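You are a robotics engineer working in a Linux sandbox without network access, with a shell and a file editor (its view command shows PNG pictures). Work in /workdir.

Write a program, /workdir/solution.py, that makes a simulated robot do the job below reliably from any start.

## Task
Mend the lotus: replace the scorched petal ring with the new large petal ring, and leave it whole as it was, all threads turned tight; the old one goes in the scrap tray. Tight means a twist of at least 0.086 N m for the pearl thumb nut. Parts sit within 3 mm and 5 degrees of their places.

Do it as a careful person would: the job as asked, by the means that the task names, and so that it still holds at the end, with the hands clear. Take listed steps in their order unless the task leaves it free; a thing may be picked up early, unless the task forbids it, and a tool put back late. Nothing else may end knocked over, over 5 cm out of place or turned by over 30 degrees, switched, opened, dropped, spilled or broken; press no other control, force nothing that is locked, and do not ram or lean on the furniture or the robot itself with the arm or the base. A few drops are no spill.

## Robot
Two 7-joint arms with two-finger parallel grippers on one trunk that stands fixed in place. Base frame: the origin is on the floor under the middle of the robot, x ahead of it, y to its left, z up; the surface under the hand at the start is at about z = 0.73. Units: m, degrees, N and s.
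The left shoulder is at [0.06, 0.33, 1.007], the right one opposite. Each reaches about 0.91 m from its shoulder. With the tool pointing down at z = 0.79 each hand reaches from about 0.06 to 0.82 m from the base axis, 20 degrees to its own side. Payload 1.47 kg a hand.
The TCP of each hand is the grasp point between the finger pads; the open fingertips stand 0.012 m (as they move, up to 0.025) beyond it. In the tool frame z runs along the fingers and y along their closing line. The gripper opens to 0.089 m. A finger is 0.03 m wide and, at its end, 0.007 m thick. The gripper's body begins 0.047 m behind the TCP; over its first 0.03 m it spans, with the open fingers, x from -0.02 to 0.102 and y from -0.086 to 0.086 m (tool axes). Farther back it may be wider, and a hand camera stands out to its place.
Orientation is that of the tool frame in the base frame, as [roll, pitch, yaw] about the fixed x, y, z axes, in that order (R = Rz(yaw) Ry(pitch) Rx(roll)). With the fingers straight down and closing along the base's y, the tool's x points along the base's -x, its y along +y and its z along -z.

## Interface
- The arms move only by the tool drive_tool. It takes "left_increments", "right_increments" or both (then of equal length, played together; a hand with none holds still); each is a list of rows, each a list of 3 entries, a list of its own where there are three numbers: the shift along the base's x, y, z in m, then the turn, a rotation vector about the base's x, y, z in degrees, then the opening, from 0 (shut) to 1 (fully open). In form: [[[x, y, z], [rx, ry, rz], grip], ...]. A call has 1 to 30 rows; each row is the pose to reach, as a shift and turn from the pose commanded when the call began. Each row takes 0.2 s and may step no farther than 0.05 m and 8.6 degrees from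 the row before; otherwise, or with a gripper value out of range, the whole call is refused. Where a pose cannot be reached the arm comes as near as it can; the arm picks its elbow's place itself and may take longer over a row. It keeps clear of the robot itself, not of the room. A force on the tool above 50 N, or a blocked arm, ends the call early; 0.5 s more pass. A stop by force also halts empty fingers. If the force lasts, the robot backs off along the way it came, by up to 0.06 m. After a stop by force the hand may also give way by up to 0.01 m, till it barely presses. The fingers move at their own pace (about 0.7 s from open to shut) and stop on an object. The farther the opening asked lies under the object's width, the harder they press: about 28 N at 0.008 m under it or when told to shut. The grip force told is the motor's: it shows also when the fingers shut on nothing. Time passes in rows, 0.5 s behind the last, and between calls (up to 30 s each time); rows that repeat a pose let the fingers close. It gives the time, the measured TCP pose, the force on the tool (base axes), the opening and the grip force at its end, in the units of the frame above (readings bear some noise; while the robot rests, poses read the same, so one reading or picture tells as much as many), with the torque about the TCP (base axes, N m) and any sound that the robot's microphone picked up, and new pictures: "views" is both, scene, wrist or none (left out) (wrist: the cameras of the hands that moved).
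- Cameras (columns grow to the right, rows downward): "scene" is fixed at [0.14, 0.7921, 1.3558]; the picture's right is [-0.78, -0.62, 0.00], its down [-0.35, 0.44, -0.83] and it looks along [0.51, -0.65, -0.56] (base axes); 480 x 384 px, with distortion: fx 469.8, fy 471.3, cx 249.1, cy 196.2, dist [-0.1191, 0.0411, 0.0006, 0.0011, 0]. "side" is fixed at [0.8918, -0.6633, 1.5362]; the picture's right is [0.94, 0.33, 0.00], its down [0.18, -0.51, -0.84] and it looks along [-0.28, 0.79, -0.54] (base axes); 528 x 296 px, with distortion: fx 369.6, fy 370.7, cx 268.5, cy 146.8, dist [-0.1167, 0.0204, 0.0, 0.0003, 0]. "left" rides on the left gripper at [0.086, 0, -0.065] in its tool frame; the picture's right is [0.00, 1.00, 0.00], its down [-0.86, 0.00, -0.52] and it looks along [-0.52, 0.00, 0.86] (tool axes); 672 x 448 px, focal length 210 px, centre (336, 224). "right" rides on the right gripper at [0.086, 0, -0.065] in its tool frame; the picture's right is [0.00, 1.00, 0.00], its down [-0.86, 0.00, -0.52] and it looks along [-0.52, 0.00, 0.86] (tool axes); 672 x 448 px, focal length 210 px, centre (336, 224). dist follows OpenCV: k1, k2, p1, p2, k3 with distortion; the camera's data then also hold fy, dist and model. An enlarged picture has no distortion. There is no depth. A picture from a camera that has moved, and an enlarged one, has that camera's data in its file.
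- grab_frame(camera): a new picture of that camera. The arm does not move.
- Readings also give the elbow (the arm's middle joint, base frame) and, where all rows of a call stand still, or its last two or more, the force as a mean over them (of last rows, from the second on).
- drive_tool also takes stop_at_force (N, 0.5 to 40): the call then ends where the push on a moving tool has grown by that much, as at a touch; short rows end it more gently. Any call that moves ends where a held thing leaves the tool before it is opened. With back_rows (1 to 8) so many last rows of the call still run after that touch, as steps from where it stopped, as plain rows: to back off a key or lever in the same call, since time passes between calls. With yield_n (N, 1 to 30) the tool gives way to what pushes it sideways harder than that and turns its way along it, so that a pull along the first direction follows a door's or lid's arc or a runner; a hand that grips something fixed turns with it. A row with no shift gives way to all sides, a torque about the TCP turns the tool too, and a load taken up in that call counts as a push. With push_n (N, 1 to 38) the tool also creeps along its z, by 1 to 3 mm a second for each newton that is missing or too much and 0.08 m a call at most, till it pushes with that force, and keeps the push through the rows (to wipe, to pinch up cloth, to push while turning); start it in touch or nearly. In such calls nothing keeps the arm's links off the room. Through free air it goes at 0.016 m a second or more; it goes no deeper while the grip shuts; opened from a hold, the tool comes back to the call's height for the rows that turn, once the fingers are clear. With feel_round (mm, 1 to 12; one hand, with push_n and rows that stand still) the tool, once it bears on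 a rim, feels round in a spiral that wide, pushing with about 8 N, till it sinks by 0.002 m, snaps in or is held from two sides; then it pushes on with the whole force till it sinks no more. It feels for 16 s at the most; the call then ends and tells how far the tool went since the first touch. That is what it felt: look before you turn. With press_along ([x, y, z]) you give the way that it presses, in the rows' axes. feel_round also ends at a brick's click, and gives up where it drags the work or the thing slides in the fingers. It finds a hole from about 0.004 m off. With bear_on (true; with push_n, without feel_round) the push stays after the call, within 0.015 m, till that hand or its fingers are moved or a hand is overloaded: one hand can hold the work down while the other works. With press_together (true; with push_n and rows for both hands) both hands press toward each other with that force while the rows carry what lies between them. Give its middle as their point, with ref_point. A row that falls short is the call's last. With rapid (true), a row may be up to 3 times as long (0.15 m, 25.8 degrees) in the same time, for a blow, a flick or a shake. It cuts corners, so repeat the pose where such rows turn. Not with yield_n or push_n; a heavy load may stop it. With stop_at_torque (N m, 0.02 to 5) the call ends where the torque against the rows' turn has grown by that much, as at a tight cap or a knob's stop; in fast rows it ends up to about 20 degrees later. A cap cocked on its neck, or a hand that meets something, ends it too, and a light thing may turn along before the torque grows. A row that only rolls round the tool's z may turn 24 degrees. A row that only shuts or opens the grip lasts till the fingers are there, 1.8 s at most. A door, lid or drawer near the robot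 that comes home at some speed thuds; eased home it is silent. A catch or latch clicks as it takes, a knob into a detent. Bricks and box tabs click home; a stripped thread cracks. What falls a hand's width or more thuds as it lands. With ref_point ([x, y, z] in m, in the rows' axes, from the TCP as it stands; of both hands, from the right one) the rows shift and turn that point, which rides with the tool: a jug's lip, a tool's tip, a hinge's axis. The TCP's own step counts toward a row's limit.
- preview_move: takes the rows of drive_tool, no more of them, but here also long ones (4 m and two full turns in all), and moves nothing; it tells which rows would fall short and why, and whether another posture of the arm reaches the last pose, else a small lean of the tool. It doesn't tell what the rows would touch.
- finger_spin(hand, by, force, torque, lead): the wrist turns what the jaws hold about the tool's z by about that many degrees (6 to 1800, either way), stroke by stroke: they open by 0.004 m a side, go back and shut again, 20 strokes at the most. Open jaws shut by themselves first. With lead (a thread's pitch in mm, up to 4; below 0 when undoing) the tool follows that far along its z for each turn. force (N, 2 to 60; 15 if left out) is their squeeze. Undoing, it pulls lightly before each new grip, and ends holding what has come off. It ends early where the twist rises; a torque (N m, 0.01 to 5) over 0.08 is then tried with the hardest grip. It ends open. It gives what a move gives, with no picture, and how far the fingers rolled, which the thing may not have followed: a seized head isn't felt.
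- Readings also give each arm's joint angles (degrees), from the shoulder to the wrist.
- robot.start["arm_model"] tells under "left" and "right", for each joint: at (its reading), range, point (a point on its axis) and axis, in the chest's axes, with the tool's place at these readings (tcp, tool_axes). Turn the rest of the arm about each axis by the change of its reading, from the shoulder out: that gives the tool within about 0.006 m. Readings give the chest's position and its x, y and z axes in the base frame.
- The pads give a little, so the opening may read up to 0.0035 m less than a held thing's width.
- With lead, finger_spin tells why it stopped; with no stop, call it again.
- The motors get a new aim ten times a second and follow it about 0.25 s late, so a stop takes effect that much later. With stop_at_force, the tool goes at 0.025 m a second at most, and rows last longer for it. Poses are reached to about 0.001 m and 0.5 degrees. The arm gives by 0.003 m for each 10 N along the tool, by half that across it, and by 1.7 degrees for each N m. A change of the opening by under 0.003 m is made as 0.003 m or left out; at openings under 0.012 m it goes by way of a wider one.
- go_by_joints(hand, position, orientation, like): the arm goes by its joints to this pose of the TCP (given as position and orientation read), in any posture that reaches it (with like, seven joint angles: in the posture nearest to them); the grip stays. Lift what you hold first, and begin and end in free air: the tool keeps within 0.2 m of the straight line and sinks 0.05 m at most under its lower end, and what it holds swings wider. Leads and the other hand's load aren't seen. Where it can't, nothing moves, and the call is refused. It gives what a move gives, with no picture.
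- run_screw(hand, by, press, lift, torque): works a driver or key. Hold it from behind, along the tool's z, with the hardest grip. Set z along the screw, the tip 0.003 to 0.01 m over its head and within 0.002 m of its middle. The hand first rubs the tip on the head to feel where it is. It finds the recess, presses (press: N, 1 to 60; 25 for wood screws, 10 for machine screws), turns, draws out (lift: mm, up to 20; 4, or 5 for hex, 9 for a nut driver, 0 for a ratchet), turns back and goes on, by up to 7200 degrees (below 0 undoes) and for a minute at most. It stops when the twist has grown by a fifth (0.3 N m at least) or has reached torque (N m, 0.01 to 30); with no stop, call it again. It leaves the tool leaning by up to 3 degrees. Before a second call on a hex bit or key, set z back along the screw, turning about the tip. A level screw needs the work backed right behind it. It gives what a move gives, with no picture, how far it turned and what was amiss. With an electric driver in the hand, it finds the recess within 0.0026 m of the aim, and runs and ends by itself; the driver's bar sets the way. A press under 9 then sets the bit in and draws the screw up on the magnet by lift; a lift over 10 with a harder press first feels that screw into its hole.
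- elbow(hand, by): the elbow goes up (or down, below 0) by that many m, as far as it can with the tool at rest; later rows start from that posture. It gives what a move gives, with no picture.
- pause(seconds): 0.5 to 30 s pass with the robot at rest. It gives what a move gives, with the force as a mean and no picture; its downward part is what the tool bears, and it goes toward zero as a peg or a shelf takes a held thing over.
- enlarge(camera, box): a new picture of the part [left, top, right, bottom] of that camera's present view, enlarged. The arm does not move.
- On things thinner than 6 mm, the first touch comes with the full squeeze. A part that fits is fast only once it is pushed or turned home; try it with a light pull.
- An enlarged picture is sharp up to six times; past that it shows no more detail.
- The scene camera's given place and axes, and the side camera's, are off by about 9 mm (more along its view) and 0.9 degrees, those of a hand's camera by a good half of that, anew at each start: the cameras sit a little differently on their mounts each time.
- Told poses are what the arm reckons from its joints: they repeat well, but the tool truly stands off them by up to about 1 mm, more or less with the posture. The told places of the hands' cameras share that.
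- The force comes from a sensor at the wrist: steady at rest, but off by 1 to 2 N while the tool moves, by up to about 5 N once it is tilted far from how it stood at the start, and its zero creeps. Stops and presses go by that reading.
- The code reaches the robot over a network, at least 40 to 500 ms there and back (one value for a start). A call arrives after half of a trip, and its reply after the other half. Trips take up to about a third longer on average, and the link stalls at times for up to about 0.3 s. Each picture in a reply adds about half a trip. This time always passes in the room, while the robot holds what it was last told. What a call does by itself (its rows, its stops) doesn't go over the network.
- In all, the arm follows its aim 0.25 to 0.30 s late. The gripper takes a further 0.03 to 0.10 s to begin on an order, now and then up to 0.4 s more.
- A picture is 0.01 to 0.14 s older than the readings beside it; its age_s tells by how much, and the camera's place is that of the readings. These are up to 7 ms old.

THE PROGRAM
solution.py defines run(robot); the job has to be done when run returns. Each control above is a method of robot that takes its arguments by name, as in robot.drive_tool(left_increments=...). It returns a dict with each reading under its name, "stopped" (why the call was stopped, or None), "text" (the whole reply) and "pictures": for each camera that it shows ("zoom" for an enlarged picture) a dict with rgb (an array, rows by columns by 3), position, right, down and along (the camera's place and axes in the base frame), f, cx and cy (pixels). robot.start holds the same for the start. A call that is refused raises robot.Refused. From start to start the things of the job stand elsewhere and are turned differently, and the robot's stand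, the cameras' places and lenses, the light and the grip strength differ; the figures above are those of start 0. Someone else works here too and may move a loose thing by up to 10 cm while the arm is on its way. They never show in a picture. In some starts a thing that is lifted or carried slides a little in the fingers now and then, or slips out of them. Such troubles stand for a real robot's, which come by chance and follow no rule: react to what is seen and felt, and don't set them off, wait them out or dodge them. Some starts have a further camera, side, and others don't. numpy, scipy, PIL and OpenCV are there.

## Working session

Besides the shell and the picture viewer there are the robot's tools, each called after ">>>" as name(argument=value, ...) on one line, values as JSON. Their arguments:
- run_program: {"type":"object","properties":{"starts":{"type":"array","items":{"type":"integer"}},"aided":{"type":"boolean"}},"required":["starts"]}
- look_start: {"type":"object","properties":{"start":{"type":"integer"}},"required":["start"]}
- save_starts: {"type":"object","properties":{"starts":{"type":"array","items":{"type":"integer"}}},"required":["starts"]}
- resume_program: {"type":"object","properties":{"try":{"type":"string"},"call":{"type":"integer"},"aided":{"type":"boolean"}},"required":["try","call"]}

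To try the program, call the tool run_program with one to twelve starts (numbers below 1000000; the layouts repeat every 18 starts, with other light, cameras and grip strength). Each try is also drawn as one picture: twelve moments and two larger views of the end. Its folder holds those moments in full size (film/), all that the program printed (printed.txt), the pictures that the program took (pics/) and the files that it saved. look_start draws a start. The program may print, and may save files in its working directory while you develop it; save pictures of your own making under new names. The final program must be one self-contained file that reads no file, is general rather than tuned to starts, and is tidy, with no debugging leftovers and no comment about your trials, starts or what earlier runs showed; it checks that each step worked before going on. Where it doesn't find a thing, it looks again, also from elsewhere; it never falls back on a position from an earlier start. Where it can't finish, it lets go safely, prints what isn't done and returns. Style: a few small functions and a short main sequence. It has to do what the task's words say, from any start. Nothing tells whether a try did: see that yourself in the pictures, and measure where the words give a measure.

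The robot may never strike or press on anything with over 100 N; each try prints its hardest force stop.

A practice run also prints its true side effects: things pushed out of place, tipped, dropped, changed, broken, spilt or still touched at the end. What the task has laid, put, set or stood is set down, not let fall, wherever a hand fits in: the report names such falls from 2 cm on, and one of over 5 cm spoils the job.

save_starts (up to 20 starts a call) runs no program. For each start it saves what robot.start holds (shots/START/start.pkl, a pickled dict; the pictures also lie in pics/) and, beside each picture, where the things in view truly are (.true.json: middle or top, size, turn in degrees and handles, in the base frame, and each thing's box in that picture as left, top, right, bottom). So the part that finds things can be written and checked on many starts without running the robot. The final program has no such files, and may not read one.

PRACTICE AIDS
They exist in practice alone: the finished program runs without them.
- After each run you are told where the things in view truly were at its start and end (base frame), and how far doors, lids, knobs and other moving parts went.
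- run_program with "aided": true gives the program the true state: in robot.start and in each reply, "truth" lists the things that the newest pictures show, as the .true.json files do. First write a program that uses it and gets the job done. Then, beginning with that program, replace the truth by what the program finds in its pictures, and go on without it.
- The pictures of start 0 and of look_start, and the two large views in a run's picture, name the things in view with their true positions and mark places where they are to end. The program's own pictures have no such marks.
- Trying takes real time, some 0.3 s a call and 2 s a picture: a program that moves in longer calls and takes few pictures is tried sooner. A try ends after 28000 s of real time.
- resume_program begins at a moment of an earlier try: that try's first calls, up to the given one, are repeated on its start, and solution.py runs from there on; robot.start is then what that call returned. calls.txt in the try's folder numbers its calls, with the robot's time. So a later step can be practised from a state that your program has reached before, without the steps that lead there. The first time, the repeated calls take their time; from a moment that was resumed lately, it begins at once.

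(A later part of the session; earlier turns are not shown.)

```bash
cd /workdir && sed -n 1,420p c_job.py
```

```text
# ---------------------------------------------------------------- the hand and its camera

OPEN = 0.0887
LOW_LEAN, HIGH_LEAN = -60, 20
EASY_TWIST = 35


def down(yaw, lean=0.0):
    """The hand pointing down; a positive lean lowers its camera's side."""
    return about('z', yaw) * about('y', 180 - lean)


def heading(at):
    return np.degrees(np.arctan2(at[1] - SHOULDER[1], at[0] - SHOULDER[0]))


def twist(pose):
    """The hand's yaw from the arm's heading; the wrist allows 15 to 345 degrees."""
    return (pose.yaw - heading(pose.at)) % 360


def overhead(x, y, z, twisted=EASY_TWIST):
    at = np.array([x, y, z])
    return Pose(at, down(heading(at) + twisted))


def pointing(at, turn, distance):
    """The pose that points the fingers at a point from some distance."""
    return Pose(at - turn.apply(UP * distance), turn)


def to_wrist(pose):
    return pose.place(-0.247 * UP) - SHOULDER


def within_reach(pose):
    """The pose, drawn toward the shoulder if the wrist would be too far from it."""
    wrist = to_wrist(pose)
    beyond = np.hypot(*wrist[:2]) - 0.076 - np.sqrt(max(0, 0.632 ** 2 - wrist[2] ** 2))
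    return pose.shifted(-unit(wrist * LEVEL) * max(0, beyond))


def route(start, end, step=0.035):
    """Poses a row apart that lead from one pose to another, turning the wrist the way that it can go."""
    swing = twist(end) + heading(end.at) - twist(start) - heading(start.at)
    tip = (about('z', -swing) * end.turn * start.turn.inv()).as_rotvec(degrees=True)
    count = int(np.linalg.norm(end.at - start.at) / step + (abs(swing) + np.linalg.norm(tip)) / 8) + 1
    for share in np.arange(1, count + 1) / count:
        turn = about('z', share * swing) * Rotation.from_rotvec(share * tip, degrees=True) * start.turn
        yield within_reach(Pose(start.at + share * (end.at - start.at), turn))


def finger_length(opening):
    lengths = [24.6, 25.3, 25, 24.3, 23.3, 21.8, 18.8, 12.5]
    return np.interp(opening / MM, [0, 19, 28, 38, 48, 58, 70, 89], lengths) * MM


def hand_points(opening):
    """Points all over the fingers, body, wrist and camera, in the tool's frame."""
    half, tip = opening / 2 / MM, finger_length(opening) / MM
    flank = [(12, half + 8, tip), (15, half + 8, tip - 3), (15, half + 15, 0), (20, half + 45, -30),
             (40, 55, -55), (45, 45, -100), (45, 45, -280)]
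    ribs = flank, np.multiply(flank, [-1, 1, 1]), [(40, 18, -47), (105, 18, -47), (105, 18, -90)]
    points = np.concatenate([np.r_[rib, resample(rib, 15)] for rib in ribs]) * MM
    return np.concatenate([points * [1, across, 1] for across in np.linspace(-1, 1, 5)])


class Hand:
    """A hand, with the part that it holds (load) and that part's pose in the tool's frame (hold)."""

    def __init__(self, robot, side):
        self.robot, self.side, self.load, self.hold = robot, side, None, None
        self.last = {}          # where things were last held or seen
        self.dropped = set()    # parts that slipped and have not been set down since
        self.adopt(robot.start)

    def adopt(self, reply):
        self.reply = reply
        self.aim, self.opening = self.pose, min(OPEN, self.read('grip_width'))

    def read(self, name):
        return np.array(self.reply[f'{self.side}_{name}'], float)

    @property
    def pose(self):
        return Pose(self.read('position'), Rotation.from_euler('xyz', self.read('orientation'), degrees=True))

    @property
    def force(self):
        return self.read('ft_force')

    def holds(self, part):
        return self.read('finger_force') > 8 and abs(self.read('grip_width') - part.width) < 5 * MM

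    def play(self, rows, trust=0.0, **options):
        """Play rows of shift, turn and opening, and tell whether they ran out; trust weighs the pose read then."""
        increments = [[shift.tolist(), turn.tolist(), float(min(1, opening / OPEN))] for shift, turn, opening in rows]
        self.reply = self.robot.drive_tool(**{f'{self.side}_increments': increments}, views='none', **options)
        shift, turn, self.opening = rows[-1]
        aim = self.aim.nudged(np.r_[shift / MM, turn])
        off, askew = aim.step_to(self.pose)
        arrived = not self.reply['stopped'] and np.linalg.norm(off) < 6 * MM and np.linalg.norm(askew) < 6
        self.aim = aim.nudged(np.r_[off / MM, askew] * trust) if arrived else self.pose
        if self.load:
            self.check_load()
        return arrived

    def check_load(self):
        part = self.load
        self.last[part] = self.pose * self.hold
        if not self.holds(part):
            self.load = None
            self.dropped.add(part)
            raise Slipped(f'the {part.name} slipped out of the fingers')

    def follow(self, poses, trust=0.3, **options):
        return self.play([(*self.aim.step_to(pose), self.opening) for pose in poses], trust, **options)

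    def go(self, goal, step=0.035, **options):
        """Move to a pose nearby, and tell whether it was reached."""
        return self.follow(route(self.aim, goal, step), **options)

    def move(self, *stops):
        """Move through some poses in free air."""
        poses = [pose for start, end in zip((self.aim,) + stops, stops) for pose in route(start, end)]
        for first in range(0, len(poses), 18):
            if len(stops) > 1:
                self.mind_elbow()
            if not self.follow(poses[first:first + 18]):
                raise Mishap('the hand was held up on its way')

    def mind_elbow(self):
        """Raise the elbow if it has wandered toward the chest."""
        if (self.read('elbow') - SHOULDER) @ unit(np.cross(to_wrist(self.pose), UP)) > 0.06:
            self.reply = self.robot.elbow(hand=self.side, by=0.25)

    def shift(self, by, **options):
        return self.go(self.aim.shifted(by), trust=0, **options)

    def grip(self, opening):
        if abs(opening - self.opening) > MM:
            self.play([(NONE, NONE, opening)] * 2)

    def release(self):
        part, self.load = self.load, None
        self.dropped.discard(part)
        self.grip(part.width + 0.012)


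class Camera:
    """The camera on a hand."""

    def __init__(self, hand):
        self.hand, self.correction = hand, Pose(NONE, UNTURNED)
        self.lens = View(hand.reply['pictures'][hand.side], self.correction)
        self.lens.camera = hand.pose.inv() * self.lens.camera

    def wide(self):
        hand = self.hand
        nearest = hand.pose.place(np.array([0.035, 0, 0.04] if hand.load else [0.02, 0, 0.026]))
        return View(hand.robot.grab_frame(camera=hand.side)['pictures'][hand.side], self.correction, nearest)

    def close(self, point, radius):
        """An enlarged view of what lies round a point."""
        point = self.hand.pose.inv().place(point)
        half = int(np.clip(self.lens.scale(point) * radius / MM, 38, 220)) // 2 * np.array([3, 2])
        middle = np.clip(self.lens.project(point), half, self.lens.size - half).astype(int)
        reply = self.hand.robot.enlarge(camera=self.hand.side, box=np.r_[middle - half, middle + half].tolist())
        return View(reply['pictures']['zoom'], self.correction)

    def calibrate(self):
        """Find how the camera sits on its mount from where it shows the fingers; tell whether that worked."""
        self.hand.grip(0.04)
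        tool = self.hand.pose
        view = self.close(tool.at, 0.033)
        guesses = [tool.shifted(view.camera.turn.apply(np.array(offset) * MM))
                   for offset in product((-8, 0, 8), (-8, 0, 8), range(-20, 21, 3))]
        score, seen = fit(view, fingers_shape(self.hand.read('grip_width')), guesses, 0.006, [9, 9, 9, 1, 1, 1])
        if score > 0.6:
            self.correction = view.camera.inv() * tool * seen.inv() * view.camera
            self.lens.camera = self.lens.camera * self.correction
        return score > 0.6


# ---------------------------------------------------------------- getting about

CARRY = TABLE + 0.19
NUT_FOOT = TABLE + 0.11
STEM_TIP = NUT_FOOT + 0.008
OVER_LOTUS = NUT_FOOT + 0.053
LOTUS_OUTLINE = [(0.057, 0.02), (0.04, 0.045), (0.03, 0.1), (0.01, 0.13)]       # radius and height
USUAL_POSTURE = [17, -5, 0, 100, 0, 85, -155]
LOOKOUTS = [overhead(0.52, 0.2, 1.08, 22), overhead(0.64, 0.17, 1.04, 22), overhead(0.38, 0.12, 1.0),
            overhead(0.6, 0.1, 0.98, 180), overhead(0.55, -0.05, 1.0), overhead(0.52, 0.33, 1.0),
            overhead(0.4, -0.05, 0.98, 90), overhead(0.42, 0.3, 0.98, 300)]


class Bench:
    """The working hand, its camera, and what is known of the things on the table."""

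    def __init__(self, robot):
        self.hand = Hand(robot, 'left')
        self.camera, self.table, self.last = Camera(self.hand), Table(), self.hand.last
        self.stem = None        # the tight nut's foot
        self.seats = {}         # where the parts belong on the stem
        self.failures = []      # poses of the hand at which something went wrong
        self.misses = 0         # failed tries in a row at picking a part up
        self.strokes = 0        # that it took to get the nut off
        self.tight = False


def clearance(bench, points, but=None):
    """How far points keep from the lotus, the tray's wall and the loose parts but one."""
    height, gaps = points[..., 2] - TABLE, []
    for radius, top in LOTUS_OUTLINE:
        gaps.append(np.maximum(apart(points, bench.stem) - radius, height - top))
    for thing, pose in bench.last.items():
        if thing is TRAY:
            gaps.append(np.maximum(abs(off_middle(pose, points) - 0.05) - 0.003, height - 0.024))
        elif thing is not but:
            gaps.append(np.maximum(apart(points, pose.place(MIDDLE)) - thing.radius, height - 0.022))
    return np.min(gaps, 0)


def off_middle(tray, points):
    return abs(tray.inv().place(points)[..., :2]).max(-1)


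def awkwardness(pose, favourite=EASY_TWIST):
    """A penalty for a pose that the arm reaches badly or not at all."""
    turned, (least, most) = twist(pose), (15, 345) if pose.tilt > 147 else (65, 125)
    beyond, folded = apart(within_reach(pose).at, pose.at), max(0, 0.38 - np.linalg.norm(to_wrist(pose)))
    return 0.1 * abs(turned - favourite) + 1000 * (not least < turned < most) + (4 * beyond + folded) / MM


def likeness(pose, other):
    shift, turn = pose.step_to(other)
    return max(0, 1 - np.linalg.norm(turn) / 40) * (np.linalg.norm(shift) < 0.07)


def kept_over(pose, points, floor):
    """The pose, raised if some of its points would lie under a floor."""
    return pose.shifted(UP * max(0, floor - pose.place(points)[:, 2].min()))


def roomiest(bench, options, opening, part=None, favourite=EASY_TWIST, ignored=None):
    """Of (penalty, pose) options for the hand, the pose that best keeps it clear of all but a part."""
    table, hull, ignored = bench.table, hand_points(opening), ignored or part
    to_things = table.to_things(ignored, bench.last.get(ignored))
    least, best = np.inf, None
    for penalty, pose in sorted(options, key=lambda option: option[0]):
        if penalty < least:
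            raised = kept_over(pose, hull, TABLE)
            points = raised.place(hull)
            gaps = np.min([np.maximum(table.under(to_things, points), 0.5 * (points[:, 2] - TABLE - 0.026)),
                           table.under(table.to_tall, points), clearance(bench, points, part)], 0) / MM
            penalty += 2 * max(0, 20 - gaps.min()) + 10 * np.maximum(0, 6 - gaps).sum()
            penalty += 4 * (raised.at - pose.at)[2] / MM + awkwardness(raised, favourite)
            penalty += 150 * sum(likeness(raised, failure) for failure in bench.failures[-12:])
            least, best = (penalty, raised) if penalty < least else (least, best)
    return best


def travel(bench, goal):
    """Go to a pose above all things, and turn the wrist at the end of the way that has more room."""
    start = bench.hand.aim
    height = OVER_LOTUS if apart(start.at, goal.at) < 0.01 and not bench.hand.load else CARRY
    ends = [within_reach(pose.raised_to(max(height, pose.at[2]))) for pose in (start, goal)]
    roomy = max(ends, key=lambda pose: bench.table.under(bench.table.to_tall, pose.at)).at
    before, after = (Pose(roomy, about('z', heading(roomy) - heading(pose.at)) * pose.turn) for pose in ends)
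    stops = [ends[0], before, Pose(roomy, down(after.yaw)), after, ends[1]]
    bench.hand.move(*[stop for last, stop in zip([start] + stops, stops) if not stop.is_near(last)], goal)


def go_home(hand):
    """Rise, and go to the first lookout in the arm's usual posture."""
    home = LOOKOUTS[0]
    hand.go(hand.aim.raised_to(max(home.at[2], hand.aim.at[2])))
    hand.adopt(hand.robot.go_by_joints(hand=hand.side, position=home.at.tolist(), like=USUAL_POSTURE,
                                       orientation=home.turn.as_euler('xyz', degrees=True).tolist()))


def vantage(bench, at):
    """A pose that points the hand, and with it the camera, at a place on the table."""
    hand, place = bench.hand, at * LEVEL + UP * TABLE
    options = [(lean, pointing(place, down(yaw, lean), (CARRY - TABLE) / np.cos(np.radians(lean))))
               for yaw in range(0, 360, 15) for lean in (0, 10, 20, 30)]
    return roomiest(bench, options, hand.opening, favourite=twist(hand.aim) if hand.load else EASY_TWIST)


def survey(bench, pose):
    """Bring the map up to date from a pose."""
    travel(bench, pose)
    view = bench.camera.wide()
    bench.table.update(view)
    return view


# ---------------------------------------------------------------- finding things

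ON_STEM, ON_TABLE, LOOSE = [2, 2, 1, 1.5, 1.5, 5], [3, 3, 1.5, 2, 2, 5], [3, 3, 4, 5, 5, 5]
LOOK_ALIKES = {NUT: POD, POD: NUT, NEW: OLD, OLD: NEW}
UPPER_PARTS, SOLID_PARTS = (NUT, POD, CROWN, SMALL, SILVER), (NUT, POD)


def has_colour(bench, view, part, pose):
    shown = sample(colours(view.rgb), view.project(pose.place(part.shape.skin[None, ::20]))).mean((0, 1))
    own, other = (np.linalg.norm((shown - bench.table.colour - one.colour) / [0.15, 0.45, 1.2])
                  for one in (part, LOOK_ALIKES.get(part, part)))
    return own <= min(2, other)


def recognise(bench, thing, guesses, reach, spread):
    """Look closely for a thing near some poses; give its pose if its outline and colour are there."""
    view = bench.camera.close(guesses[0].place(MIDDLE), thing.radius + reach + 0.01)
    if thing is TRAY:
        rough = [pose for _, pose in slide(view, thing.shape, guesses, reach, 1.0, 0.3)[:3]]
        return next((pose for score, pose in slide(view, thing.shape, rough, 3 * MM, 1.0, 0.3) if score > 0.6), None)
    enough, (score, pose) = 0.2 if thing is OLD else 0.45, fit(view, thing.shape, guesses, reach, spread)
    if enough / 3 < score < enough:
        enough, (score, pose) = enough + 0.1, fit(view, thing.shape, leaning(pose), 0.004, LOOSE)
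    return pose if score > enough and has_colour(bench, view, thing, pose) else None


def find(bench, thing):
    """Look for a thing on the table: where it was last, and then from several lookouts."""
    last = [bench.last[thing].place(MIDDLE) * LEVEL + UP * TABLE] if thing in bench.last else []
    turns = standing(thing) + ([] if thing is TRAY else toppled(thing))
    for lookout in [vantage(bench, place) for place in last] + LOOKOUTS:
        view = survey(bench, lookout)
        for place in last + bench.table.likely(view, thing.colour, thing.radius, 0.01, *last):
            guesses = [resting(thing, place, turn) for turn in turns]
            if pose := recognise(bench, thing, guesses, 0.008 + thing.radius / 2, ON_TABLE):
                bench.last[thing] = pose
                return pose
    raise Unfinished(f'the {thing.name} is not to be seen')


def is_on_stem(bench, pose):
    return apart(pose.at, bench.stem) < 0.005 and pose.at[2] > TABLE + 0.04


def look_at_stem(bench, part):
    """The pose of a part if it is on the stem, whether seated or caught higher up."""
    bench.hand.grip(max(0.04, part.width + 0.012))
    heights = np.arange(NUT_FOOT + part.seat, STEM_TIP + MM, 0.003)
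    for twisted, tried, spread in ((35, heights[:1], ON_STEM), (35, heights, LOOSE), (95, heights, LOOSE)):
        travel(bench, overhead(*bench.stem[:2], OVER_LOTUS, twisted))
        guesses = [Pose(bench.stem, turn).raised_to(height) for height in tried for turn in standing(part)]
        pose = recognise(bench, part, guesses, 0.005, spread)
        if pose and is_on_stem(bench, pose):
            bench.last[part] = pose
            return pose


def whereabouts(bench, part):
    maybe_on_stem = apart(bench.last[part].at, bench.stem) < 0.05 or part in bench.hand.dropped
    return maybe_on_stem and look_at_stem(bench, part) or find(bench, part)


def inspect(bench, parts):
    """The poses of the lotus's parts from the top down, each as far as those above it leave it in sight."""
    bench.hand.grip(0.06)
    travel(bench, overhead(*bench.stem[:2], OVER_LOTUS))
    view, poses, cover = bench.camera.close(bench.stem - UP * 0.015, 0.042), {}, np.zeros((0, 3))
    for part in parts:
        foot = (poses[NUT].at if poses else bench.stem) * LEVEL + UP * (NUT_FOOT + part.seat)
        skin, normals = np.r_[part.shape.skin, cover - foot], np.r_[part.shape.normals, 0 * cover]
        score, poses[part] = fit(view, part.shape._replace(skin=skin, normals=normals),
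                                 [Pose(foot, turn) for turn in standing(part)], 0.002 if poses else 0.012, ON_STEM)
        if score < 0.3:
            raise Mishap(f'the {part.name} is not to be seen on the lotus')
        cover = np.r_[cover, poses[part].place(part.shape.skin)]
    return poses


def note_seats(bench):
    """Note how the parts sit; the large ring's petals belong between those of the next."""
    bench.seats = inspect(bench, UPPER_PARTS)
    bench.stem = np.mean([seat.at for seat in bench.seats.values()], 0) * LEVEL + UP * NUT_FOOT
    bench.last.update(bench.seats)
    staggered = about('z', bench.seats[SILVER].yaw + NEW.period / 2)
    bench.last[OLD] = bench.seats[NEW] = Pose(bench.stem + UP * NEW.seat, staggered)


def find_lotus(bench, top):
    """Find the lotus by its golden crown and its top part."""
    for lookout in LOOKOUTS:
        view = survey(bench, lookout)
        for place in bench.table.likely(view, GOLD, CROWN.radius, 0.095):
            if pose := recognise(bench, top, [Pose(place, UNTURNED).raised_to(NUT_FOOT)], 0.025, ON_STEM):
                bench.stem = pose.at
                note_seats(bench)
                return True
    raise Unfinished('the lotus is not to be seen')


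# ---------------------------------------------------------------- taking

def grasps(part, pose, leans=range(-HIGH_LEAN, HIGH_LEAN + 1, 5)):
    """(penalty, pose) of the hand for the ways to take a part; a fallen one is best taken so as to be stood up."""
    axis = pose.turn.apply(UP)
    if abs(axis[2]) > 0.8:
        yaws = pose.yaw + part.flat + np.arange(0, 360, part.period if part.period < 360 else 20)
    else:
        sides = [0, 180, -15, 15, 165, 195] + [90, 270] * (part in SOLID_PARTS)
        yaws = np.degrees(np.arctan2(axis[1], axis[0])) + sides
    height, off_centre = (part.bite + 0.006, 0) if axis[2] > 0.8 else (part.belt, min(0.008, part.radius - 0.01))
    for yaw, lean, aside in product(yaws, leans, [0] if part.flat else [0, -8, 8]):
        turn, pad = down(yaw, lean), [aside * MM or np.sign(lean) * off_centre, 0, finger_length(part.width) - 0.006]
        x, y, z = turn.inv().apply(axis)
        upright, by_its_ends = np.degrees(np.arctan2(-x, -z)), abs(y) > 0.7
        left_over = 50 if by_its_ends else abs(upright - np.clip(upright, LOW_LEAN, HIGH_LEAN))
        point = pose.place(MIDDLE if by_its_ends else UP * height)
        point[2] = max(point[2], TABLE + 0.007)
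        yield abs(lean) + 4 * abs(aside) + 3 * left_over + 50 * abs(y), Pose(point - turn.apply(pad), turn)
```

```bash
cd /workdir && sed -n 421,900p c_job.py
```

```text
def ease(hand, zero):
    """Give way to a push from the side."""
    for _ in range(4):
        side = (hand.force - zero) * LEVEL
        if np.linalg.norm(side) > 1.8:
            hand.shift(side * 0.18 * MM)


def close_on(hand, part, pose, grasp):
    """Go down to a grasp with care and grip; give the force that the free hand read there."""
    hand.move(grasp.raised_to(hand.aim.at[2]))
    zero = hand.force
    if not hand.go(grasp, step=0.005, stop_at_force=4) or (hand.force - zero)[2] > 1.5:
        if hand.pose.at[2] > grasp.at[2] + 0.005:
            raise Mishap(f'the fingers met something on the way to the {part.name}')
        hand.move(hand.pose.shifted(UP * 1.3 * MM))
    zero = hand.force
    hand.grip(part.width - (0.005 if part in SOLID_PARTS else 0.003))
    if not hand.holds(part):
        raise Mishap(f'the fingers missed the {part.name}')
    hold = hand.pose.inv() * pose
    hand.load, hand.hold = part, hold.shifted(np.array([0, -hold.place(UP * part.belt)[1], 0]))
    return zero


def take_off(bench, part, pose):
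    """Take a part off the stem."""
    hand = bench.hand
    _, grasp = min(grasps(part, pose.levelled(), [0]), key=lambda option: option[0] + awkwardness(option[1]))
    hand.grip(part.width + 0.012)
    zero = close_on(hand, part, pose, grasp)
    ease(hand, zero)
    if part is NUT:
        unscrew(bench, zero)
    if not hand.shift(UP * (STEM_TIP + 0.003 - (hand.aim * hand.hold).at[2]), step=0.005, stop_at_force=10):
        hand.release()
        raise Mishap(f'the {part.name} sticks on the stem')


def pick_up(bench, part, pose):
    """Take a part from the table, after a last look from just above it, where a neighbour may hide it."""
    hand, opening = bench.hand, part.width + 0.014
    planned = roomiest(bench, grasps(part, pose), opening, part)
    hand.grip(opening)
    travel(bench, planned.shifted(UP * 0.03))
    guesses = [Pose(pose.at + UP * rise * MM, about('z', spin) * pose.turn)
               for rise in (0, 2, 4, 7) for spin in (0, -4, 4)]
    seen = recognise(bench, part, guesses, 0.008, ON_TABLE) or bench.misses > 1 and pose
    if not seen:
        raise Mishap(f'the {part.name} is no longer where it was')
    grasp = seen.levelled(MIDDLE) * pose.levelled(MIDDLE).inv() * planned
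    grasp = kept_over(grasp, hand_points(opening), max(TABLE, seen.place(part.shape.skin)[:, 2].min()) - MM)
    if apart(within_reach(grasp).at, grasp.at) > 0.003:
        raise Mishap(f'the {part.name} lies out of reach')
    close_on(hand, part, seen, grasp)
    hand.move(hand.aim.shifted(UP * 0.012))


def push_out(bench, part, pose):
    """Push a hemmed-in part into the open with the edge of the shut fingers."""
    hand, middle = bench.hand, pose.place(MIDDLE) * LEVEL + UP * (TABLE + 0.008)
    to_things, options = bench.table.to_things(part, pose), []
    for angle in range(0, 360, 10):
        path = middle + polar(np.linspace(0.01, 0.04, 4), angle, 0)
        room = min(0.04, bench.table.under(to_things, path[-1])) + min(0.03, clearance(bench, path, part).min())
        into_base = max(0, min(0.08, apart(middle, bench.stem)) - apart(path, bench.stem).min())
        penalty = 2 * (0.07 - room + 50 * into_base + max(0, apart(path[-1], SHOULDER) - 0.65)) / MM
        behind = middle - polar(part.radius + 0.02, angle, 0)
        options += [(penalty + abs(lean), pointing(behind, down(angle + side, lean), finger_length(0)))
                    for side in (0, 180) for lean in (-20, -10, 0, 10, 20)]
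    start = roomiest(bench, options, 0, part)
    way = unit((middle - start.place(UP * finger_length(0))) * LEVEL) * 0.045
    hand.grip(0)
    travel(bench, start.shifted(UP * 0.025))
    if hand.go(start, step=0.005, stop_at_force=3) and hand.shift(way, step=0.004, stop_at_force=5):
        bench.last[part] = pose.shifted(way)
    hand.move(hand.aim.shifted(UP * 0.03))


def take(bench, part, pose):
    """Take a part from where it is; one that was missed twice is first pushed into the open."""
    if is_on_stem(bench, pose):
        return take_off(bench, part, pose)
    survey(bench, vantage(bench, pose.at))
    bench.misses += 1
    if bench.misses % 3 == 0:
        push_out(bench, part, pose)
        raise Mishap(f'the {part.name} had to be pushed into the open')
    pick_up(bench, part, pose)
    bench.misses = 0


# ---------------------------------------------------------------- putting

def free_spots(bench):
    """Bare places near the lotus, on the robot's side of it, the best first."""
    table, cells = bench.table, bench.table.cells
    room = np.minimum(distance_to(table.kind != BARE), clearance(bench, cells, bench.hand.load))
    from_stem = apart(cells, bench.stem)
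    faults = [10 * (0.07 - room), 10 * (0.135 - from_stem), 3 * (abs(apart(cells, SHOULDER) - 0.47) - 0.12),
              2 * (0.2 - table.to_tall), cells[..., 0] - bench.stem[0] + 0.06]
    return table.peaks(1 / (from_stem + np.maximum(0, faults).sum(0)), 0.04, 0)


def releases(hand, spots):
    """(penalty, pose) of the hand for setting its part on one of some spots: upright, or else on its side."""
    lying = [resting(hand.load, NONE, down(0, lean) * hand.hold.turn) for lean in range(LOW_LEAN, HIGH_LEAN + 1, 5)]
    tilts = [(pose.tilt if pose.tilt < 32 else 50 + abs(pose.tilt - 88), pose * hand.hold.inv()) for pose in lying]
    tilts = [(tilt + (180 - pose.tilt) / 10, pose) for tilt, pose in tilts]
    for (tilt, pose), yaw in product(sorted(tilts, key=lambda option: option[0])[:7], range(0, 360, 15)):
        turned = Pose(NONE, about('z', yaw)) * pose
        yield from ((3 * tilt + 5 * rank, turned.shifted(spot)) for rank, spot in enumerate(spots))


def set_down(bench, spots, inside=None):
    """Set the held part down on the best of some spots, and let go once it rests there."""
    hand, part = bench.hand, bench.hand.load
    goal = roomiest(bench, releases(hand, spots), part.width + 0.012, part, twist(hand.aim), inside)
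    travel(bench, goal.shifted(UP * 0.014))
    if hand.go(goal.shifted(-UP * 0.012), step=0.002, stop_at_force=2) or hand.pose.at[2] > goal.at[2] + 0.009:
        raise Mishap(f'the {part.name} did not come to rest where it should')
    hand.release()
    hand.move(hand.aim.shifted(UP * 0.02))


def park(bench):
    survey(bench, vantage(bench, free_spots(bench)[0]))
    set_down(bench, free_spots(bench))


def hover(bench):
    """The hand's pose that holds its part upright just over the stem's tip, turned as it belongs."""
    part = bench.hand.load
    feet = [Pose(bench.stem, about('z', bench.seats[part].yaw + spin)).raised_to(STEM_TIP + 0.007)
            for spin in np.arange(0, 360, 10 if part is NUT else part.period)]
    return min((foot * bench.hand.hold.inv() for foot in feet), key=awkwardness)


def over_stem(bench):
    """Bring the held part over the stem, as the camera shows it in the fingers; give the force read in free air."""
    hand, part = bench.hand, bench.hand.load
    travel(bench, hover(bench).shifted(UP * 0.005))
    guesses = [(hand.pose * hand.hold).shifted(UP * rise * MM) for rise in (0, -2.5, 2.5, -5, 5, -7.5, 7.5)]
    seen = recognise(bench, part, guesses, 0.008, LOOSE)
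    if seen:
        hand.hold = hand.pose.inv() * (seen if seen.tilt > 3 else seen.levelled())
    if not seen or 180 - hover(bench).tilt > (5 if part is NUT else 12):
        raise Mishap(f'the {part.name} sits askew in the fingers')
    hand.move(hover(bench))
    return hand.force


def feel_down(hand, depth, zero):
    """Lower the held part over the stem's tip, giving way sideways, and searching round where it is blocked."""
    start = hand.aim.at
    search = (polar(1 + turn // 360, turn, 0) * MM for turn in range(0, 6000, 137))
    for _ in range(40):
        push, left = hand.force - zero, hand.aim.at[2] - start[2] + depth
        side, sideways = push * LEVEL, np.hypot(*push[:2])
        if push[2] > 2:
            hand.shift(UP * 2.5 * MM)
            hand.shift(unit(side) * 0.6 * MM if sideways > 0.7 else (start + next(search) - hand.aim.at) * LEVEL)
        elif left < 0.1 * MM and sideways < 1.5:
            return
        else:
            hand.shift(side * 0.18 * MM * (sideways > 0.8) - UP * np.clip(left, 0, 2 * MM) * (sideways < 2))
    raise Mishap(f'the {hand.load.name} does not go onto the stem')


def put_on(bench):
    """Slide the held part down the stem until it rests on what is below."""
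    hand, part = bench.hand, bench.hand.load
    zero = over_stem(bench)
    seat = hand.aim.at[2] - (hand.aim * hand.hold).at[2] + NUT_FOOT + part.seat
    hand.shift(-UP * 0.004)
    feel_down(hand, 0.014, zero)
    if hand.go(hand.aim.raised_to(seat + 0.003), step=0.004, trust=0, stop_at_force=4):
        hand.go(hand.aim.raised_to(seat - 0.004), step=0.001, trust=0, stop_at_force=2)
    hand.release()
    hand.move(hand.aim.raised_to(OVER_LOTUS))


# ---------------------------------------------------------------- the nut

PITCH = 0.0008
WOUND, UNWOUND = 25, 325        # the wrist's twist at the ends of a stroke
TIGHT = 0.13                    # N m, half as much again as the task asks


def stroke(hand, to, axis, lead=PITCH, **options):
    """Roll the hand about an upright axis to some twist, following a thread."""
    swing, arm = to - twist(hand.aim), hand.aim.at - axis
    rows = [(about('z', angle).apply(arm) - arm + UP * lead * angle / 360, UP * angle, hand.opening)
            for angle in np.linspace(0, swing, int(abs(swing) / 23) + 2)[1:]]
    return hand.play(rows, **options)


def regrip(bench, to):
    """Take the nut anew, with the wrist wound back to some twist."""
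    hand = bench.hand
    hand.load = None
    hand.grip(NUT.width + 0.009)
    hand.shift((bench.stem - hand.aim.at) * LEVEL)
    stroke(hand, to, bench.stem, lead=0)
    hand.grip(NUT.width - 0.009)
    if not hand.holds(NUT):
        raise Mishap(f'the fingers missed the {NUT.name}')
    hand.load, hand.hold = NUT, hand.hold.shifted(-hand.hold.at * LEVEL)


def is_threaded(hand, zero):
    """Pull lightly on the held nut, and tell whether the thread holds it."""
    ease(hand, zero)
    start = hand.aim
    for _ in range(4):
        hand.shift(UP * 1.5 * MM)
        if (hand.force - zero)[2] < -3.5:
            hand.go(start, trust=0)
            return True
    return False


def unscrew(bench, zero):
    hand, bench.tight = bench.hand, False
    for count in range(1, 16):
        regrip(bench, WOUND)
        stroke(hand, UNWOUND, hand.aim.at)
        if not is_threaded(hand, zero):
            bench.strokes = bench.strokes or count
            return
    hand.release()
    raise Mishap(f'the {NUT.name} does not come off')


def start_thread(bench):
    """Rest the held nut on the stem, turn it back and then forward, and tell whether the thread has taken it."""
    hand = bench.hand
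    zero = over_stem(bench)
    hand.shift(-UP * 0.004)
    for _ in range(14):
        push = hand.force - zero
        if push[2] < 2:
            hand.shift(push * LEVEL * 0.15 * MM * (np.hypot(*push[:2]) > 0.8) - UP * MM)
    for to, lead in ((UNWOUND, 0), (WOUND, PITCH)):
        stroke(hand, to, (hand.aim * hand.hold).at, lead)
    return is_threaded(hand, zero)


def screw_on(bench):
    hand = bench.hand
    if not any(start_thread(bench) for _ in range(3)):
        raise Mishap(f'the {NUT.name} does not take to the thread')
    for _ in range(bench.strokes - 3):
        regrip(bench, UNWOUND)
        if not stroke(hand, WOUND, hand.aim.at, stop_at_torque=0.06):
            break
    hand.load = None
    for _ in range(4):
        if not bench.tight:
            hand.adopt(hand.robot.finger_spin(hand=hand.side, by=1100, force=20, lead=PITCH / MM, torque=TIGHT))
            bench.tight = 'rose to the torque' in str(hand.reply['stopped'])
    hand.grip(NUT.width + 0.014)
    hand.move(hand.aim.raised_to(OVER_LOTUS))


# ---------------------------------------------------------------- the job

REBUILT = (NEW, SILVER, SMALL, CROWN, POD, NUT)


def is_seated(bench, part, pose, slack=1.0):
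    seat = bench.seats[part]
    turned = 0 if part is NUT else wrapped(pose.yaw - seat.yaw, part.period)
    off = max(abs(pose.at[2] - seat.at[2]) / 0.002, pose.tilt / 3, abs(turned) / 2.5)
    return is_on_stem(bench, pose) and off < slack and (bench.tight or part is not NUT)


def clear(bench, part):
    """A step toward having a part stand on the table, away from the lotus; True once it does."""
    pose = whereabouts(bench, part)
    around = bench.table.under(bench.table.kind, pose.at + polar(part.radius + 0.02, range(0, 360, 20), 0))
    if pose.tilt < 15 and apart(pose.at, bench.stem) > 0.1 and np.mean(around > TAKEN) > 0.7:
        return True
    take(bench, part, pose)
    park(bench)


def scrap(bench, part):
    """A step toward having a part laid in the scrap tray; True once it is."""
    tray, pose = find(bench, TRAY), whereabouts(bench, part)
    inside = off_middle(tray, pose.at) < 0.025 and pose.place(MIDDLE)[2] < TABLE + 0.022
    if inside and part not in bench.hand.dropped:
        return True
    take(bench, part, pose)
    if pose.tilt > 35:
        return park(bench)
    set_down(bench, [find(bench, TRAY).at + UP * 0.004], inside=TRAY)


def mount(bench, part):
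    """A step toward having a part seated on the lotus; True once it is."""
    pose = whereabouts(bench, part)
    if is_seated(bench, part, pose):
        return True
    try:
        take(bench, part, pose)
        (park if pose.tilt > 35 else screw_on if part is NUT else put_on)(bench)
    except Slipped as mishap:
        print(f'{mishap}; it may have moved the part below')
        recover(bench, part)
        insist(clear, bench, part)
        if part is not REBUILT[0]:
            insist(mount, bench, REBUILT[REBUILT.index(part) - 1])


def recover(bench, part):
    """After a mishap: set down what the hand holds, or else free the hand and start afresh from above."""
    hand = bench.hand
    if hand.load:
        return park(bench)
    hand.grip(max(hand.opening, part.width + 0.012))
    go_home(hand)


def insist(step, bench, thing, tries=16):
    """Repeat a step until it finds its goal reached."""
    trouble = None
    for _ in range(tries):
        try:
            if trouble:
                recover(bench, thing)
            trouble = None
            if step(bench, thing):
                return
        except (Mishap, bench.hand.robot.Refused) as mishap:
            trouble = mishap
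            bench.failures.append(bench.hand.aim)
            print(f'{mishap}; trying again')
    raise Unfinished(trouble or f'the {thing.name} does not stay where it is put')


def get_ready(bench, robot):
    """Move the idle hand aside, and bring the working one over the table with its camera calibrated."""
    idle = Hand(robot, 'right')
    way = np.array([0.38, -0.32, 1.1]) - idle.aim.at
    idle.play([(way * share, UP * -45 * share, OPEN) for share in np.linspace(0, 1, 21)[1:]])
    go_home(bench.hand)
    for lookout in LOOKOUTS:
        travel(bench, lookout)
        if bench.camera.calibrate():
            return
    raise Unfinished('the camera does not show the fingers clearly')


def take_apart(bench, parts):
    for part in parts:
        insist(clear, bench, part)


def put_together(bench, parts):
    for part in parts:
        insist(mount, bench, part)


def check_lotus(bench, lowest):
    """Look the lotus over down to some part, and put on anew what has shifted; True once nothing has."""
    poses = inspect(bench, UPPER_PARTS + (lowest,))
    wrong = [k for k, (part, pose) in enumerate(poses.items()) if not is_seated(bench, part, pose, 1.5)]
    parts = list(poses)[:max(wrong, default=-1) + 1]
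    take_apart(bench, parts)
    put_together(bench, parts[::-1])
    return not parts


def withdraw(bench):
    """Leave nothing in the hand, and the hand clear of all things."""
    try:
        if bench.hand.load:
            park(bench)
        go_home(bench.hand)
    except (Unfinished, Mishap, bench.hand.robot.Refused) as trouble:
        print(f'The hand could not be cleared: {trouble}.')


def run(robot):
    bench = Bench(robot)
    try:
        get_ready(bench, robot)
        insist(find_lotus, bench, NUT)
        insist(find, bench, NEW)
        insist(find, bench, TRAY)
        take_apart(bench, UPPER_PARTS)
        insist(scrap, bench, OLD)
        put_together(bench, REBUILT)
        insist(check_lotus, bench, NEW, tries=3)
        insist(scrap, bench, OLD)
        print('The lotus is mended, and the scorched ring lies in the scrap tray.')
    except (Unfinished, Mishap, robot.Refused) as trouble:
        print(f'The job is not done: {trouble}.')
    withdraw(bench)
```

```bash
cd /workdir && cat brief.sh c_dev.py x_drop.py; ./brief.sh runs/022_start6 | cut -c1-200 | head -150
```

```text
#!/bin/sh
grep -v '    \. ' $1/log.txt | grep -E 'DROP|MISHAP|RESULT|best|see.*OK|PRINT' | grep -v 'tray' | awk '(!/best/ || (!/t180.0/ && !/ 920.0 /)) && !/see.*t0\.[0-9]\)/' | sed -E 's/ petal ring|pearl thumb |stamen |seed //g; s/n=[0-9]+ [0-9.]+s//; s/\{.*//; s/ z \[.*\]//; s/ERR.*truetilt/tt/' | cut -c1-110


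# ================================================================ DEV HARNESS
import builtins, pickle, time, traceback
from PIL import Image
TR, LOG, NOW = {}, [], {'t': 0}
TRUE_NAME = {POD: 'jade seed pod', CROWN: 'gilt stamen crown', NEW: 'large petal ring'}
def log(*a):
    with open('log.txt', 'a') as f: builtins.print(f"{NOW['t']:6.1f}", *a, file=f)
def print(*a):
    log('PRINT', *a); builtins.print(NOW['t'], *a)
def show(p):
    return 'None' if p is None else f"({p.at[0]*1000:.1f} {p.at[1]*1000:.1f} {p.at[2]*1000:.1f} y{p.yaw:.1f} t{p.tilt:.1f})"
def truth(thing):
    t = TR.get(TRUE_NAME.get(thing, thing.name))
    return t and dict(c=np.array(t['centre']), foot=t['foot_top_z'][0], yaw=t['yaw'], tilt=t['tilt'])
class Spy:
    def __init__(s, robot):
        s._r, s.start, s.Refused = robot, robot.start, robot.Refused; s.note(robot.start)
    def note(s, r):
        NOW['t'] = r.get('time_s', NOW['t'])
        t = r.get('truth')
        if t: TR.update({x['name']: x for x in (t['things'] if isinstance(t, dict) else t)})
    def __getattr__(s, name):
        def call(**kw):
            r = getattr(s._r, name)(**kw); s.note(r)
            if name in ('drive_tool', 'finger_spin', 'elbow'):
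                extra = [l[:160] for l in r['text'].split('\n') if not l.startswith(('left', 'right', 'chest', 'time_s', 'stop', 'picture', 'truth'))]
                st = str(r['stopped'] or '')
                log('    .', name[0], len(kw.get('left_increments', [])), *[str(r['left_' + k]).replace(', ', ' ') for k in ['position', 'orientation', 'ft_force', 'grip_width', 'finger_force']], np.round(r['left_joint angles']).astype(int).tolist() if len(kw.get('left_increments', [])) > 8 or name == 'elbow' else '', 'TOUCH' if 'force on the tool ch' in st else 'STOP ' + st[:120] if st else '', *extra)
            return r
        return call
def _wrap(name, describe=lambda a, out: ''):
    f = globals()[name]
    def g(*a, **k):
        log('>', name, *[x.name for x in a if isinstance(x, Thing)])
        return f(*a, **k)
    g.__name__ = name; globals()[name] = g
for _n in 'push_out clear scrap mount find_lotus take_off pick_up set_down park over_stem feel_down put_on unscrew start_thread screw_on recover survey is_threaded withdraw check_lotus'.split(): _wrap(_n)
_fit, _recognise, _close, _wide, _roomiest, _inspect, _run = fit, recognise, Camera.close, Camera.wide, roomiest, inspect, run
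LAST = {}
def save(view, name, cam):
    name = f'{len(LOG):03d}_{name}'
    Image.fromarray(view.rgb).save(name + '.png')
    LOG.append(dict(name=name, f=view.f, centre=view.centre, cam=(view.camera.at, view.camera.turn.as_quat()), horizon=view.horizon, truth=dict(TR), tool=(cam.hand.pose.at, cam.hand.pose.turn.as_quat()), t=NOW['t'], fits=[]))
    LAST['name'] = name
def close(self, point, radius):
    v = _close(self, point, radius); save(v, 'close', self); return v
def wide(self):
    v = _wide(self); save(v, 'wide', self); log('  wide', LAST['name']); return v
Camera.close, Camera.wide = close, wide
def fit(view, shape, poses, reach, spread):
    s, p = _fit(view, shape, poses, reach, spread); LAST['fit'] = s, p
    if p: LOG[-1]['fits'].append((s, p.at, p.turn.as_quat()))
    if len(shape.skin) == 0: log('  calib', round(s, 2))
    return s, p
def err(thing, p):
    t = truth(thing)
    if not t or not p: return ''
    c = p.place(UP * (thing.shape.skin[:, 2].max() / 2 if thing is not TRAY else 0))
    return f"ERR {(c[0]-t['c'][0])*1000:.1f} {(c[1]-t['c'][1])*1000:.1f} {(p.at[2]-t['foot'])*1000:.1f} yaw {wrapped(p.yaw-t['yaw'], thing.period):.1f} truetilt {t['tilt']}"
def recognise(bench, thing, guesses, reach, spread):
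    LAST['fit'] = 0, None; t0 = time.process_time()
    p = _recognise(bench, thing, guesses, reach, spread)
    s, q = LAST['fit'] if thing is not TRAY else (0, p)
    LOG[-1].update(thing=thing.name, ok=bool(p), table=bench.table.colour, guess=(guesses[0].at, guesses[0].turn.as_quat()))
    log('  see', LAST['name'][:3], thing.name, 'OK' if p else 'NO', f'{s:.2f}', show(q), err(thing, q), f'n={len(guesses)} {time.process_time()-t0:.1f}s')
    pickle.dump(LOG, open('log.pkl', 'wb'))
    return p
def roomiest(*a, **k):
    t0 = time.process_time(); p = _roomiest(*a, **k)
    log('  best', show(p), 'twist', round(twist(p)), 'z', np.round(p.turn.apply(UP), 2), 'awk', round(float(awkwardness(p))), f'{time.process_time()-t0:.1f}s')
    return p
def inspect(bench, parts):
    out = _inspect(bench, parts)
    for (th, p), f in zip(out.items(), LOG[-1]['fits']): log('  inspect', LAST['name'][:3], th.name, f'{f[0]:.2f}', show(p), err(th, p))
    pickle.dump(LOG, open('log.pkl', 'wb'))
    return out
def run(robot):
    try: MAIN(Spy(robot))
    except Exception:
        log(traceback.format_exc()); raise
MAIN = _run


def MAIN(robot):
    rng = np.random.default_rng(int(abs(robot.start['left_position'][0] * 1e4 + robot.start['left_position'][1] * 1e7)) + SEED)
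    bench = Bench(robot); hand = bench.hand
    get_ready(bench, robot)
    insist(find_lotus, bench, NUT)
    insist(find, bench, NEW)
    insist(find, bench, TRAY)
    def drop(part):
        spot = free_spots(bench)[0]
        kind = rng.choice(['lean', 'flat', 'flat', 'stem'])
        if kind == 'lean':
            travel(bench, Pose(spot, down(heading(spot) + 90, -rng.uniform(35, 60))).raised_to(TABLE + rng.uniform(0.06, 0.1)))
        elif kind == 'stem':
            travel(bench, hand.aim.raised_to(rng.uniform(0.89, 0.92)).shifted(rng.normal(0, 0.002, 3)))
        else:
            travel(bench, overhead(*(bench.stem + (spot - bench.stem) * rng.uniform(0.05, 1))[:2], CARRY))
        bench.last[part] = hand.pose * hand.hold
        hand.release(); robot.pause(seconds=2); hand.dropped.add(part)
        log('DROP', part.name, kind)
        recover(bench, part)
    for part in (NUT, POD, CROWN, SMALL, SILVER, OLD):
        try:
            take(bench, part, whereabouts(bench, part))
            drop(part)
        except Mishap as e:
            log('MISHAP', e); recover(bench, part)
        try:
            insist(scrap if part is OLD else clear, bench, part)
            log('RESULT', part.name, 'ok', truth(part))
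        except Unfinished as e:
            print('RESULT', part.name, 'FAILED', e)
            if hand.load: hand.release()
    withdraw(bench)
SEED = 1
 191.6 DROP nut lean
 405.4 PRINT RESULT nut FAILED the nut is not to be seen
 455.6 DROP pod lean
 481.6   see 089 pod OK 0.62 (467.4 117.4 745.9 y8.5 t179.4) tt 51 
 494.6   best (461.1 116.4 757.2 y8.5 t160.0) twist 37 awk 0 0.1s
 499.9   see 091 pod OK 0.58 (466.9 117.3 748.3 y4.6 t179.6) tt 51 
 511.6   best (452.7 213.5 755.8 y75.0 t130.0) twist 92 awk 6 0.5s
 516.8 PRINT the pod slipped out of the fingers; trying again
 541.6 RESULT pod ok 
 571.5 DROP crown stem
 595.7   see 105 crown OK 0.52 (704.9 -15.2 750.0 y5.4 t179.7) tt 180 
 615.2   best (703.1 -15.4 756.5 y5.4 t160.0) twist 34 awk 0 1.1s
 621.7   see 107 crown OK 0.51 (702.1 -13.2 752.7 y5.5 t179.9) tt 180 
 626.5 PRINT the fingers met something on the way to the crown; trying again
 652.4   see 112 crown OK 0.50 (703.9 -10.6 749.6 y6.6 t179.4) tt 180 
 662.2   best (704.6 -11.3 757.6 y141.6 t160.0) twist 170 awk 13 1.1s
 673.8   see 114 crown OK 0.58 (703.2 -9.2 752.7 y7.2 t179.4) tt 180 
 678.1 PRINT the fingers met something on the way to the crown; trying again
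 705.2   see 119 crown OK 0.50 (704.4 -11.0 749.6 y7.1 t179.3) tt 180 
 714.4   best (724.0 -34.6 762.2 y-50.0 t170.0) twist 339 awk 69 0.5s
 733.2 PRINT the crown had to be pushed into the open; trying again
 765.7   see 125 crown OK 0.50 (704.9 -11.5 749.5 y7.0 t179.2) tt 180 
 774.8   best (707.5 -11.9 757.4 y-8.0 t165.0) twist 20 awk 2 1.2s
 781.2   see 127 crown OK 0.59 (703.4 -11.2 753.5 y7.3 t179.9) tt 180 
 797.9   best (484.6 -79.4 756.2 y45.0 t140.0) twist 89 awk 5 1.4s
 808.9 PRINT the crown did not come to rest where it should; trying again
 812.6   best (337.3 -154.7 755.0 y45.0 t130.0) twist 105 awk 7 1.5s
 822.3 PRINT the crown did not come to rest where it should; trying again
 826.2   best (610.9 -62.5 756.2 y60.0 t140.0) twist 95 awk 6 2.0s
 837.0 PRINT the crown did not come to rest where it should; trying again
 844.2   best (370.9 85.5 756.2 y60.0 t140.0) twist 98 awk 6 1.8s
 852.9 PRINT the crown did not come to rest where it should; trying again
 857.3   best (355.8 34.3 756.8 y-105.0 t150.0) twist 300 awk 26 2.2s
 872.9 PRINT the crown did not come to rest where it should; trying again
 876.0 PRINT the hand was held up on its way; trying again
 878.6   best (371.8 184.3 756.8 y-105.0 t150.0) twist 280 awk 25 2.0s
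 889.0 PRINT the crown did not come to rest where it should; trying again
 891.8 PRINT the hand was held up on its way; trying again
 894.3   best (410.0 307.7 756.8 y-90.0 t150.0) twist 274 awk 24 2.2s
 905.0 PRINT the crown did not come to rest where it should; trying again
 908.4 PRINT the hand was held up on its way; trying again
 911.0   best (558.2 390.3 756.8 y-75.0 t150.0) twist 278 awk 24 1.7s
 921.3 PRINT the crown did not come to rest where it should; trying again
 924.7 PRINT the hand was held up on its way; trying again
 928.2   best (330.6 -255.4 756.2 y45.0 t140.0) twist 110 awk 8 2.2s
 939.0 PRINT the hand was held up on its way; trying again
 939.0 PRINT RESULT crown FAILED the hand was held up on its way
 970.3 DROP small flat
 997.8   see 143 small OK 0.76 (517.6 233.8 729.5 y34.7 t13.6) tt 14 
 997.8 RESULT small ok 
1025.4 DROP silver flat
1052.7   see 150 silver OK 0.73 (513.1 52.3 747.1 y18.4 t179.6) tt 180 
1065.3   see 152 silver OK 0.69 (512.9 53.5 749.1 y18.4 t179.7) tt 180 
1073.8 PRINT the silver slipped out of the fingers; trying again
1106.3   see 157 silver OK 0.73 (513.8 53.1 747.2 y18.6 t179.6) tt 180 
1115.6   see 159 silver OK 0.70 (514.0 53.1 749.3 y18.6 t179.8) tt 180 
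1122.6 PRINT the fingers missed the silver; trying again
1154.0   see 164 silver OK 0.73 (512.0 55.9 747.2 y16.7 t179.6) tt 180 
1174.1 PRINT the silver had to be pushed into the open; trying again
1206.4   see 170 silver OK 0.73 (485.7 83.9 747.1 y28.3 t179.5) tt 180 
1210.5   best (487.0 84.1 756.3 y5.8 t160.0) twist 36 awk 0 0.1s
1215.4   see 172 silver OK 0.60 (484.9 83.9 749.5 y28.2 t179.8) tt 180 
1223.3 PRINT the silver slipped out of the fingers; trying again
1255.5   see 177 silver OK 0.73 (488.4 87.0 747.0 y29.3 t179.6) tt 179 
1259.8   best (485.3 83.2 755.7 y-128.2 t170.0) twist 262 awk 23 0.1s
1278.2 PRINT the fingers missed the silver; trying again
1313.8   see 185 silver OK 0.72 (463.0 138.3 747.0 y33.8 t179.6) tt 180 
1332.9 PRINT the silver had to be pushed into the open; trying again
1366.5   see 191 silver OK 0.72 (497.8 144.2 746.8 y36.7 t179.6) tt 180 
1370.8   best (497.3 145.6 756.3 y104.2 t160.0) twist 127 awk 9 0.1s
1378.7   see 193 silver OK 0.55 (498.2 145.0 749.2 y36.9 t179.9) tt 180 
1385.8 PRINT the silver slipped out of the fingers; trying again
1415.9   see 198 silver OK 0.72 (497.6 146.0 747.0 y37.0 t179.6) tt 180 
1419.8   best (499.1 148.6 756.1 y59.5 t165.0) twist 82 awk 5 0.1s
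1425.5   see 200 silver OK 0.62 (497.6 146.0 749.1 y37.1 t179.8) tt 180 
1432.8 PRINT the silver slipped out of the fingers; trying again
1464.2   see 205 silver OK 0.72 (496.4 146.2 747.0 y32.2 t179.6) tt 180 
1480.0 PRINT the silver had to be pushed into the open; trying again
1511.7   see 211 silver OK 0.73 (461.6 132.1 747.1 y36.9 t179.6) tt 180 
1516.1   best (461.9 130.5 756.3 y-75.6 t160.0) twist 311 awk 28 0.1s
1529.4   see 213 silver OK 0.68 (460.2 132.9 749.0 y37.0 t179.6) tt 180 
1536.8 PRINT the silver slipped out of the fingers; trying again
1571.9   see 218 silver OK 0.73 (463.4 124.5 747.2 y34.3 t179.6) tt 180 
1576.2   best (461.8 124.2 756.3 y-168.2 t160.0) twist 219 awk 18 0.1s
1586.3   see 220 silver OK 0.68 (463.2 126.2 748.9 y34.3 t179.7) tt 180 
1593.6 PRINT the silver slipped out of the fingers; trying again
1627.5   see 225 silver OK 0.73 (461.2 125.0 747.1 y34.5 t179.6) tt 180 
1647.4 PRINT the silver had to be pushed into the open; trying again
1683.0   see 231 silver OK 0.73 (488.3 100.0 747.0 y33.1 t179.6) tt 180 
1687.8   best (489.6 100.2 756.3 y-169.4 t160.0) twist 219 awk 18 0.2s
1698.5   see 233 silver OK 0.76 (487.9 101.7 748.9 y33.1 t179.6) tt 180 
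1711.1 PRINT the silver slipped out of the fingers; trying again
1752.8 RESULT silver ok 
1784.5 DROP scorched flat
1891.1   best (482.6 128.8 757.5 y98.9 t160.0) twist 124 awk 9 0.3s
1916.8   best (360.2 -242.4 765.1 y105.0 t165.0) twist 167 awk 13 0.9s
1922.0 PRINT the hand was held up on its way; trying again
1923.7 PRINT the hand was held up on its way; trying again
1925.3 PRINT the hand was held up on its way; trying again
1926.8 PRINT the hand was held up on its way; trying again
1928.5 PRINT the hand was held up on its way; trying again
1930.2 PRINT the hand was held up on its way; trying again
1931.8 PRINT the hand was held up on its way; trying again
1933.3 PRINT the hand was held up on its way; trying again
1935.0 PRINT the hand was held up on its way; trying again
1936.5 PRINT the hand was held up on its way; trying again
1938.1 PRINT the hand was held up on its way; trying again
1939.7 PRINT the hand was held up on its way; trying again
1941.2 PRINT the hand was held up on its way; trying again
1942.7 PRINT the hand was held up on its way; trying again
1944.1 PRINT the hand was held up on its way; trying again
1945.6 PRINT the hand was held up on its way; trying again
1945.6 PRINT RESULT scorched FAILED the hand was held up on its way
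```

```bash
cd /workdir && ls runs | tr '\n' ' '; echo; for r in runs/0{0,1}*; do n=$(grep -h 'slipped' $r/printed.txt 2>/dev/null | cut -c1-60 | tr '\n' ';'); [ -n "$n" ] && echo "$r $n"; done | cut -c1-260
```

```text
002_start0 003_start0 004_start0 005_start1 005_start3 006_start0 006_start3 006_start5 006_start7 007_start0 007_start3 008_start0 008_start3 009_start1 009_start11 009_start14 009_start16 010_start0 010_start1 010_start10 010_start13 010_start15 010_start2 010_start3 010_start4 010_start5 010_start6 010_start8 010_start9 011_start4 012_start4 013_start4 014_start0 014_start3 014_start6 015_start1 015_start10 015_start2 015_start4 015_start5 015_start7 015_start8 015_start9 016_start1 016_start14 016_start20 016_start21 016_start23 016_start25 016_start26 016_start27 016_start29 016_start30 016_start31 016_start4 017_start1 017_start14 017_start17 017_start29 017_start31 017_start4 018_start3 018_start5 019_start3 019_start5 019_start7 020_start12 020_start3 020_start7 021_start12 021_start7 022_start13 022_start16 022_start2 022_start6 022_start9 
runs/014_start6 185.4 the pearl thumb nut slipped out of the fingers; trying;
runs/015_start10 595.6 RESULT stamen crown FAILED the stamen crown slipped ou;
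runs/015_start4 149.8 RESULT pearl thumb nut FAILED the pearl thumb nut slip;
runs/016_start1 191.5 the seed pod slipped out of the fingers; trying again;
runs/016_start4 530.7 the pearl thumb nut slipped out of the fingers; it may;
runs/017_start17 355.7 the new petal ring slipped out of the fingers; it may ;
runs/017_start29 177.2 the pearl thumb nut slipped out of the fingers; trying;
runs/017_start31 214.2 the stamen crown slipped out of the fingers; trying ag;
runs/017_start4 564.0 the seed pod slipped out of the fingers; it may have m;716.9 the seed pod slipped out of the fingers; it may have m;
```

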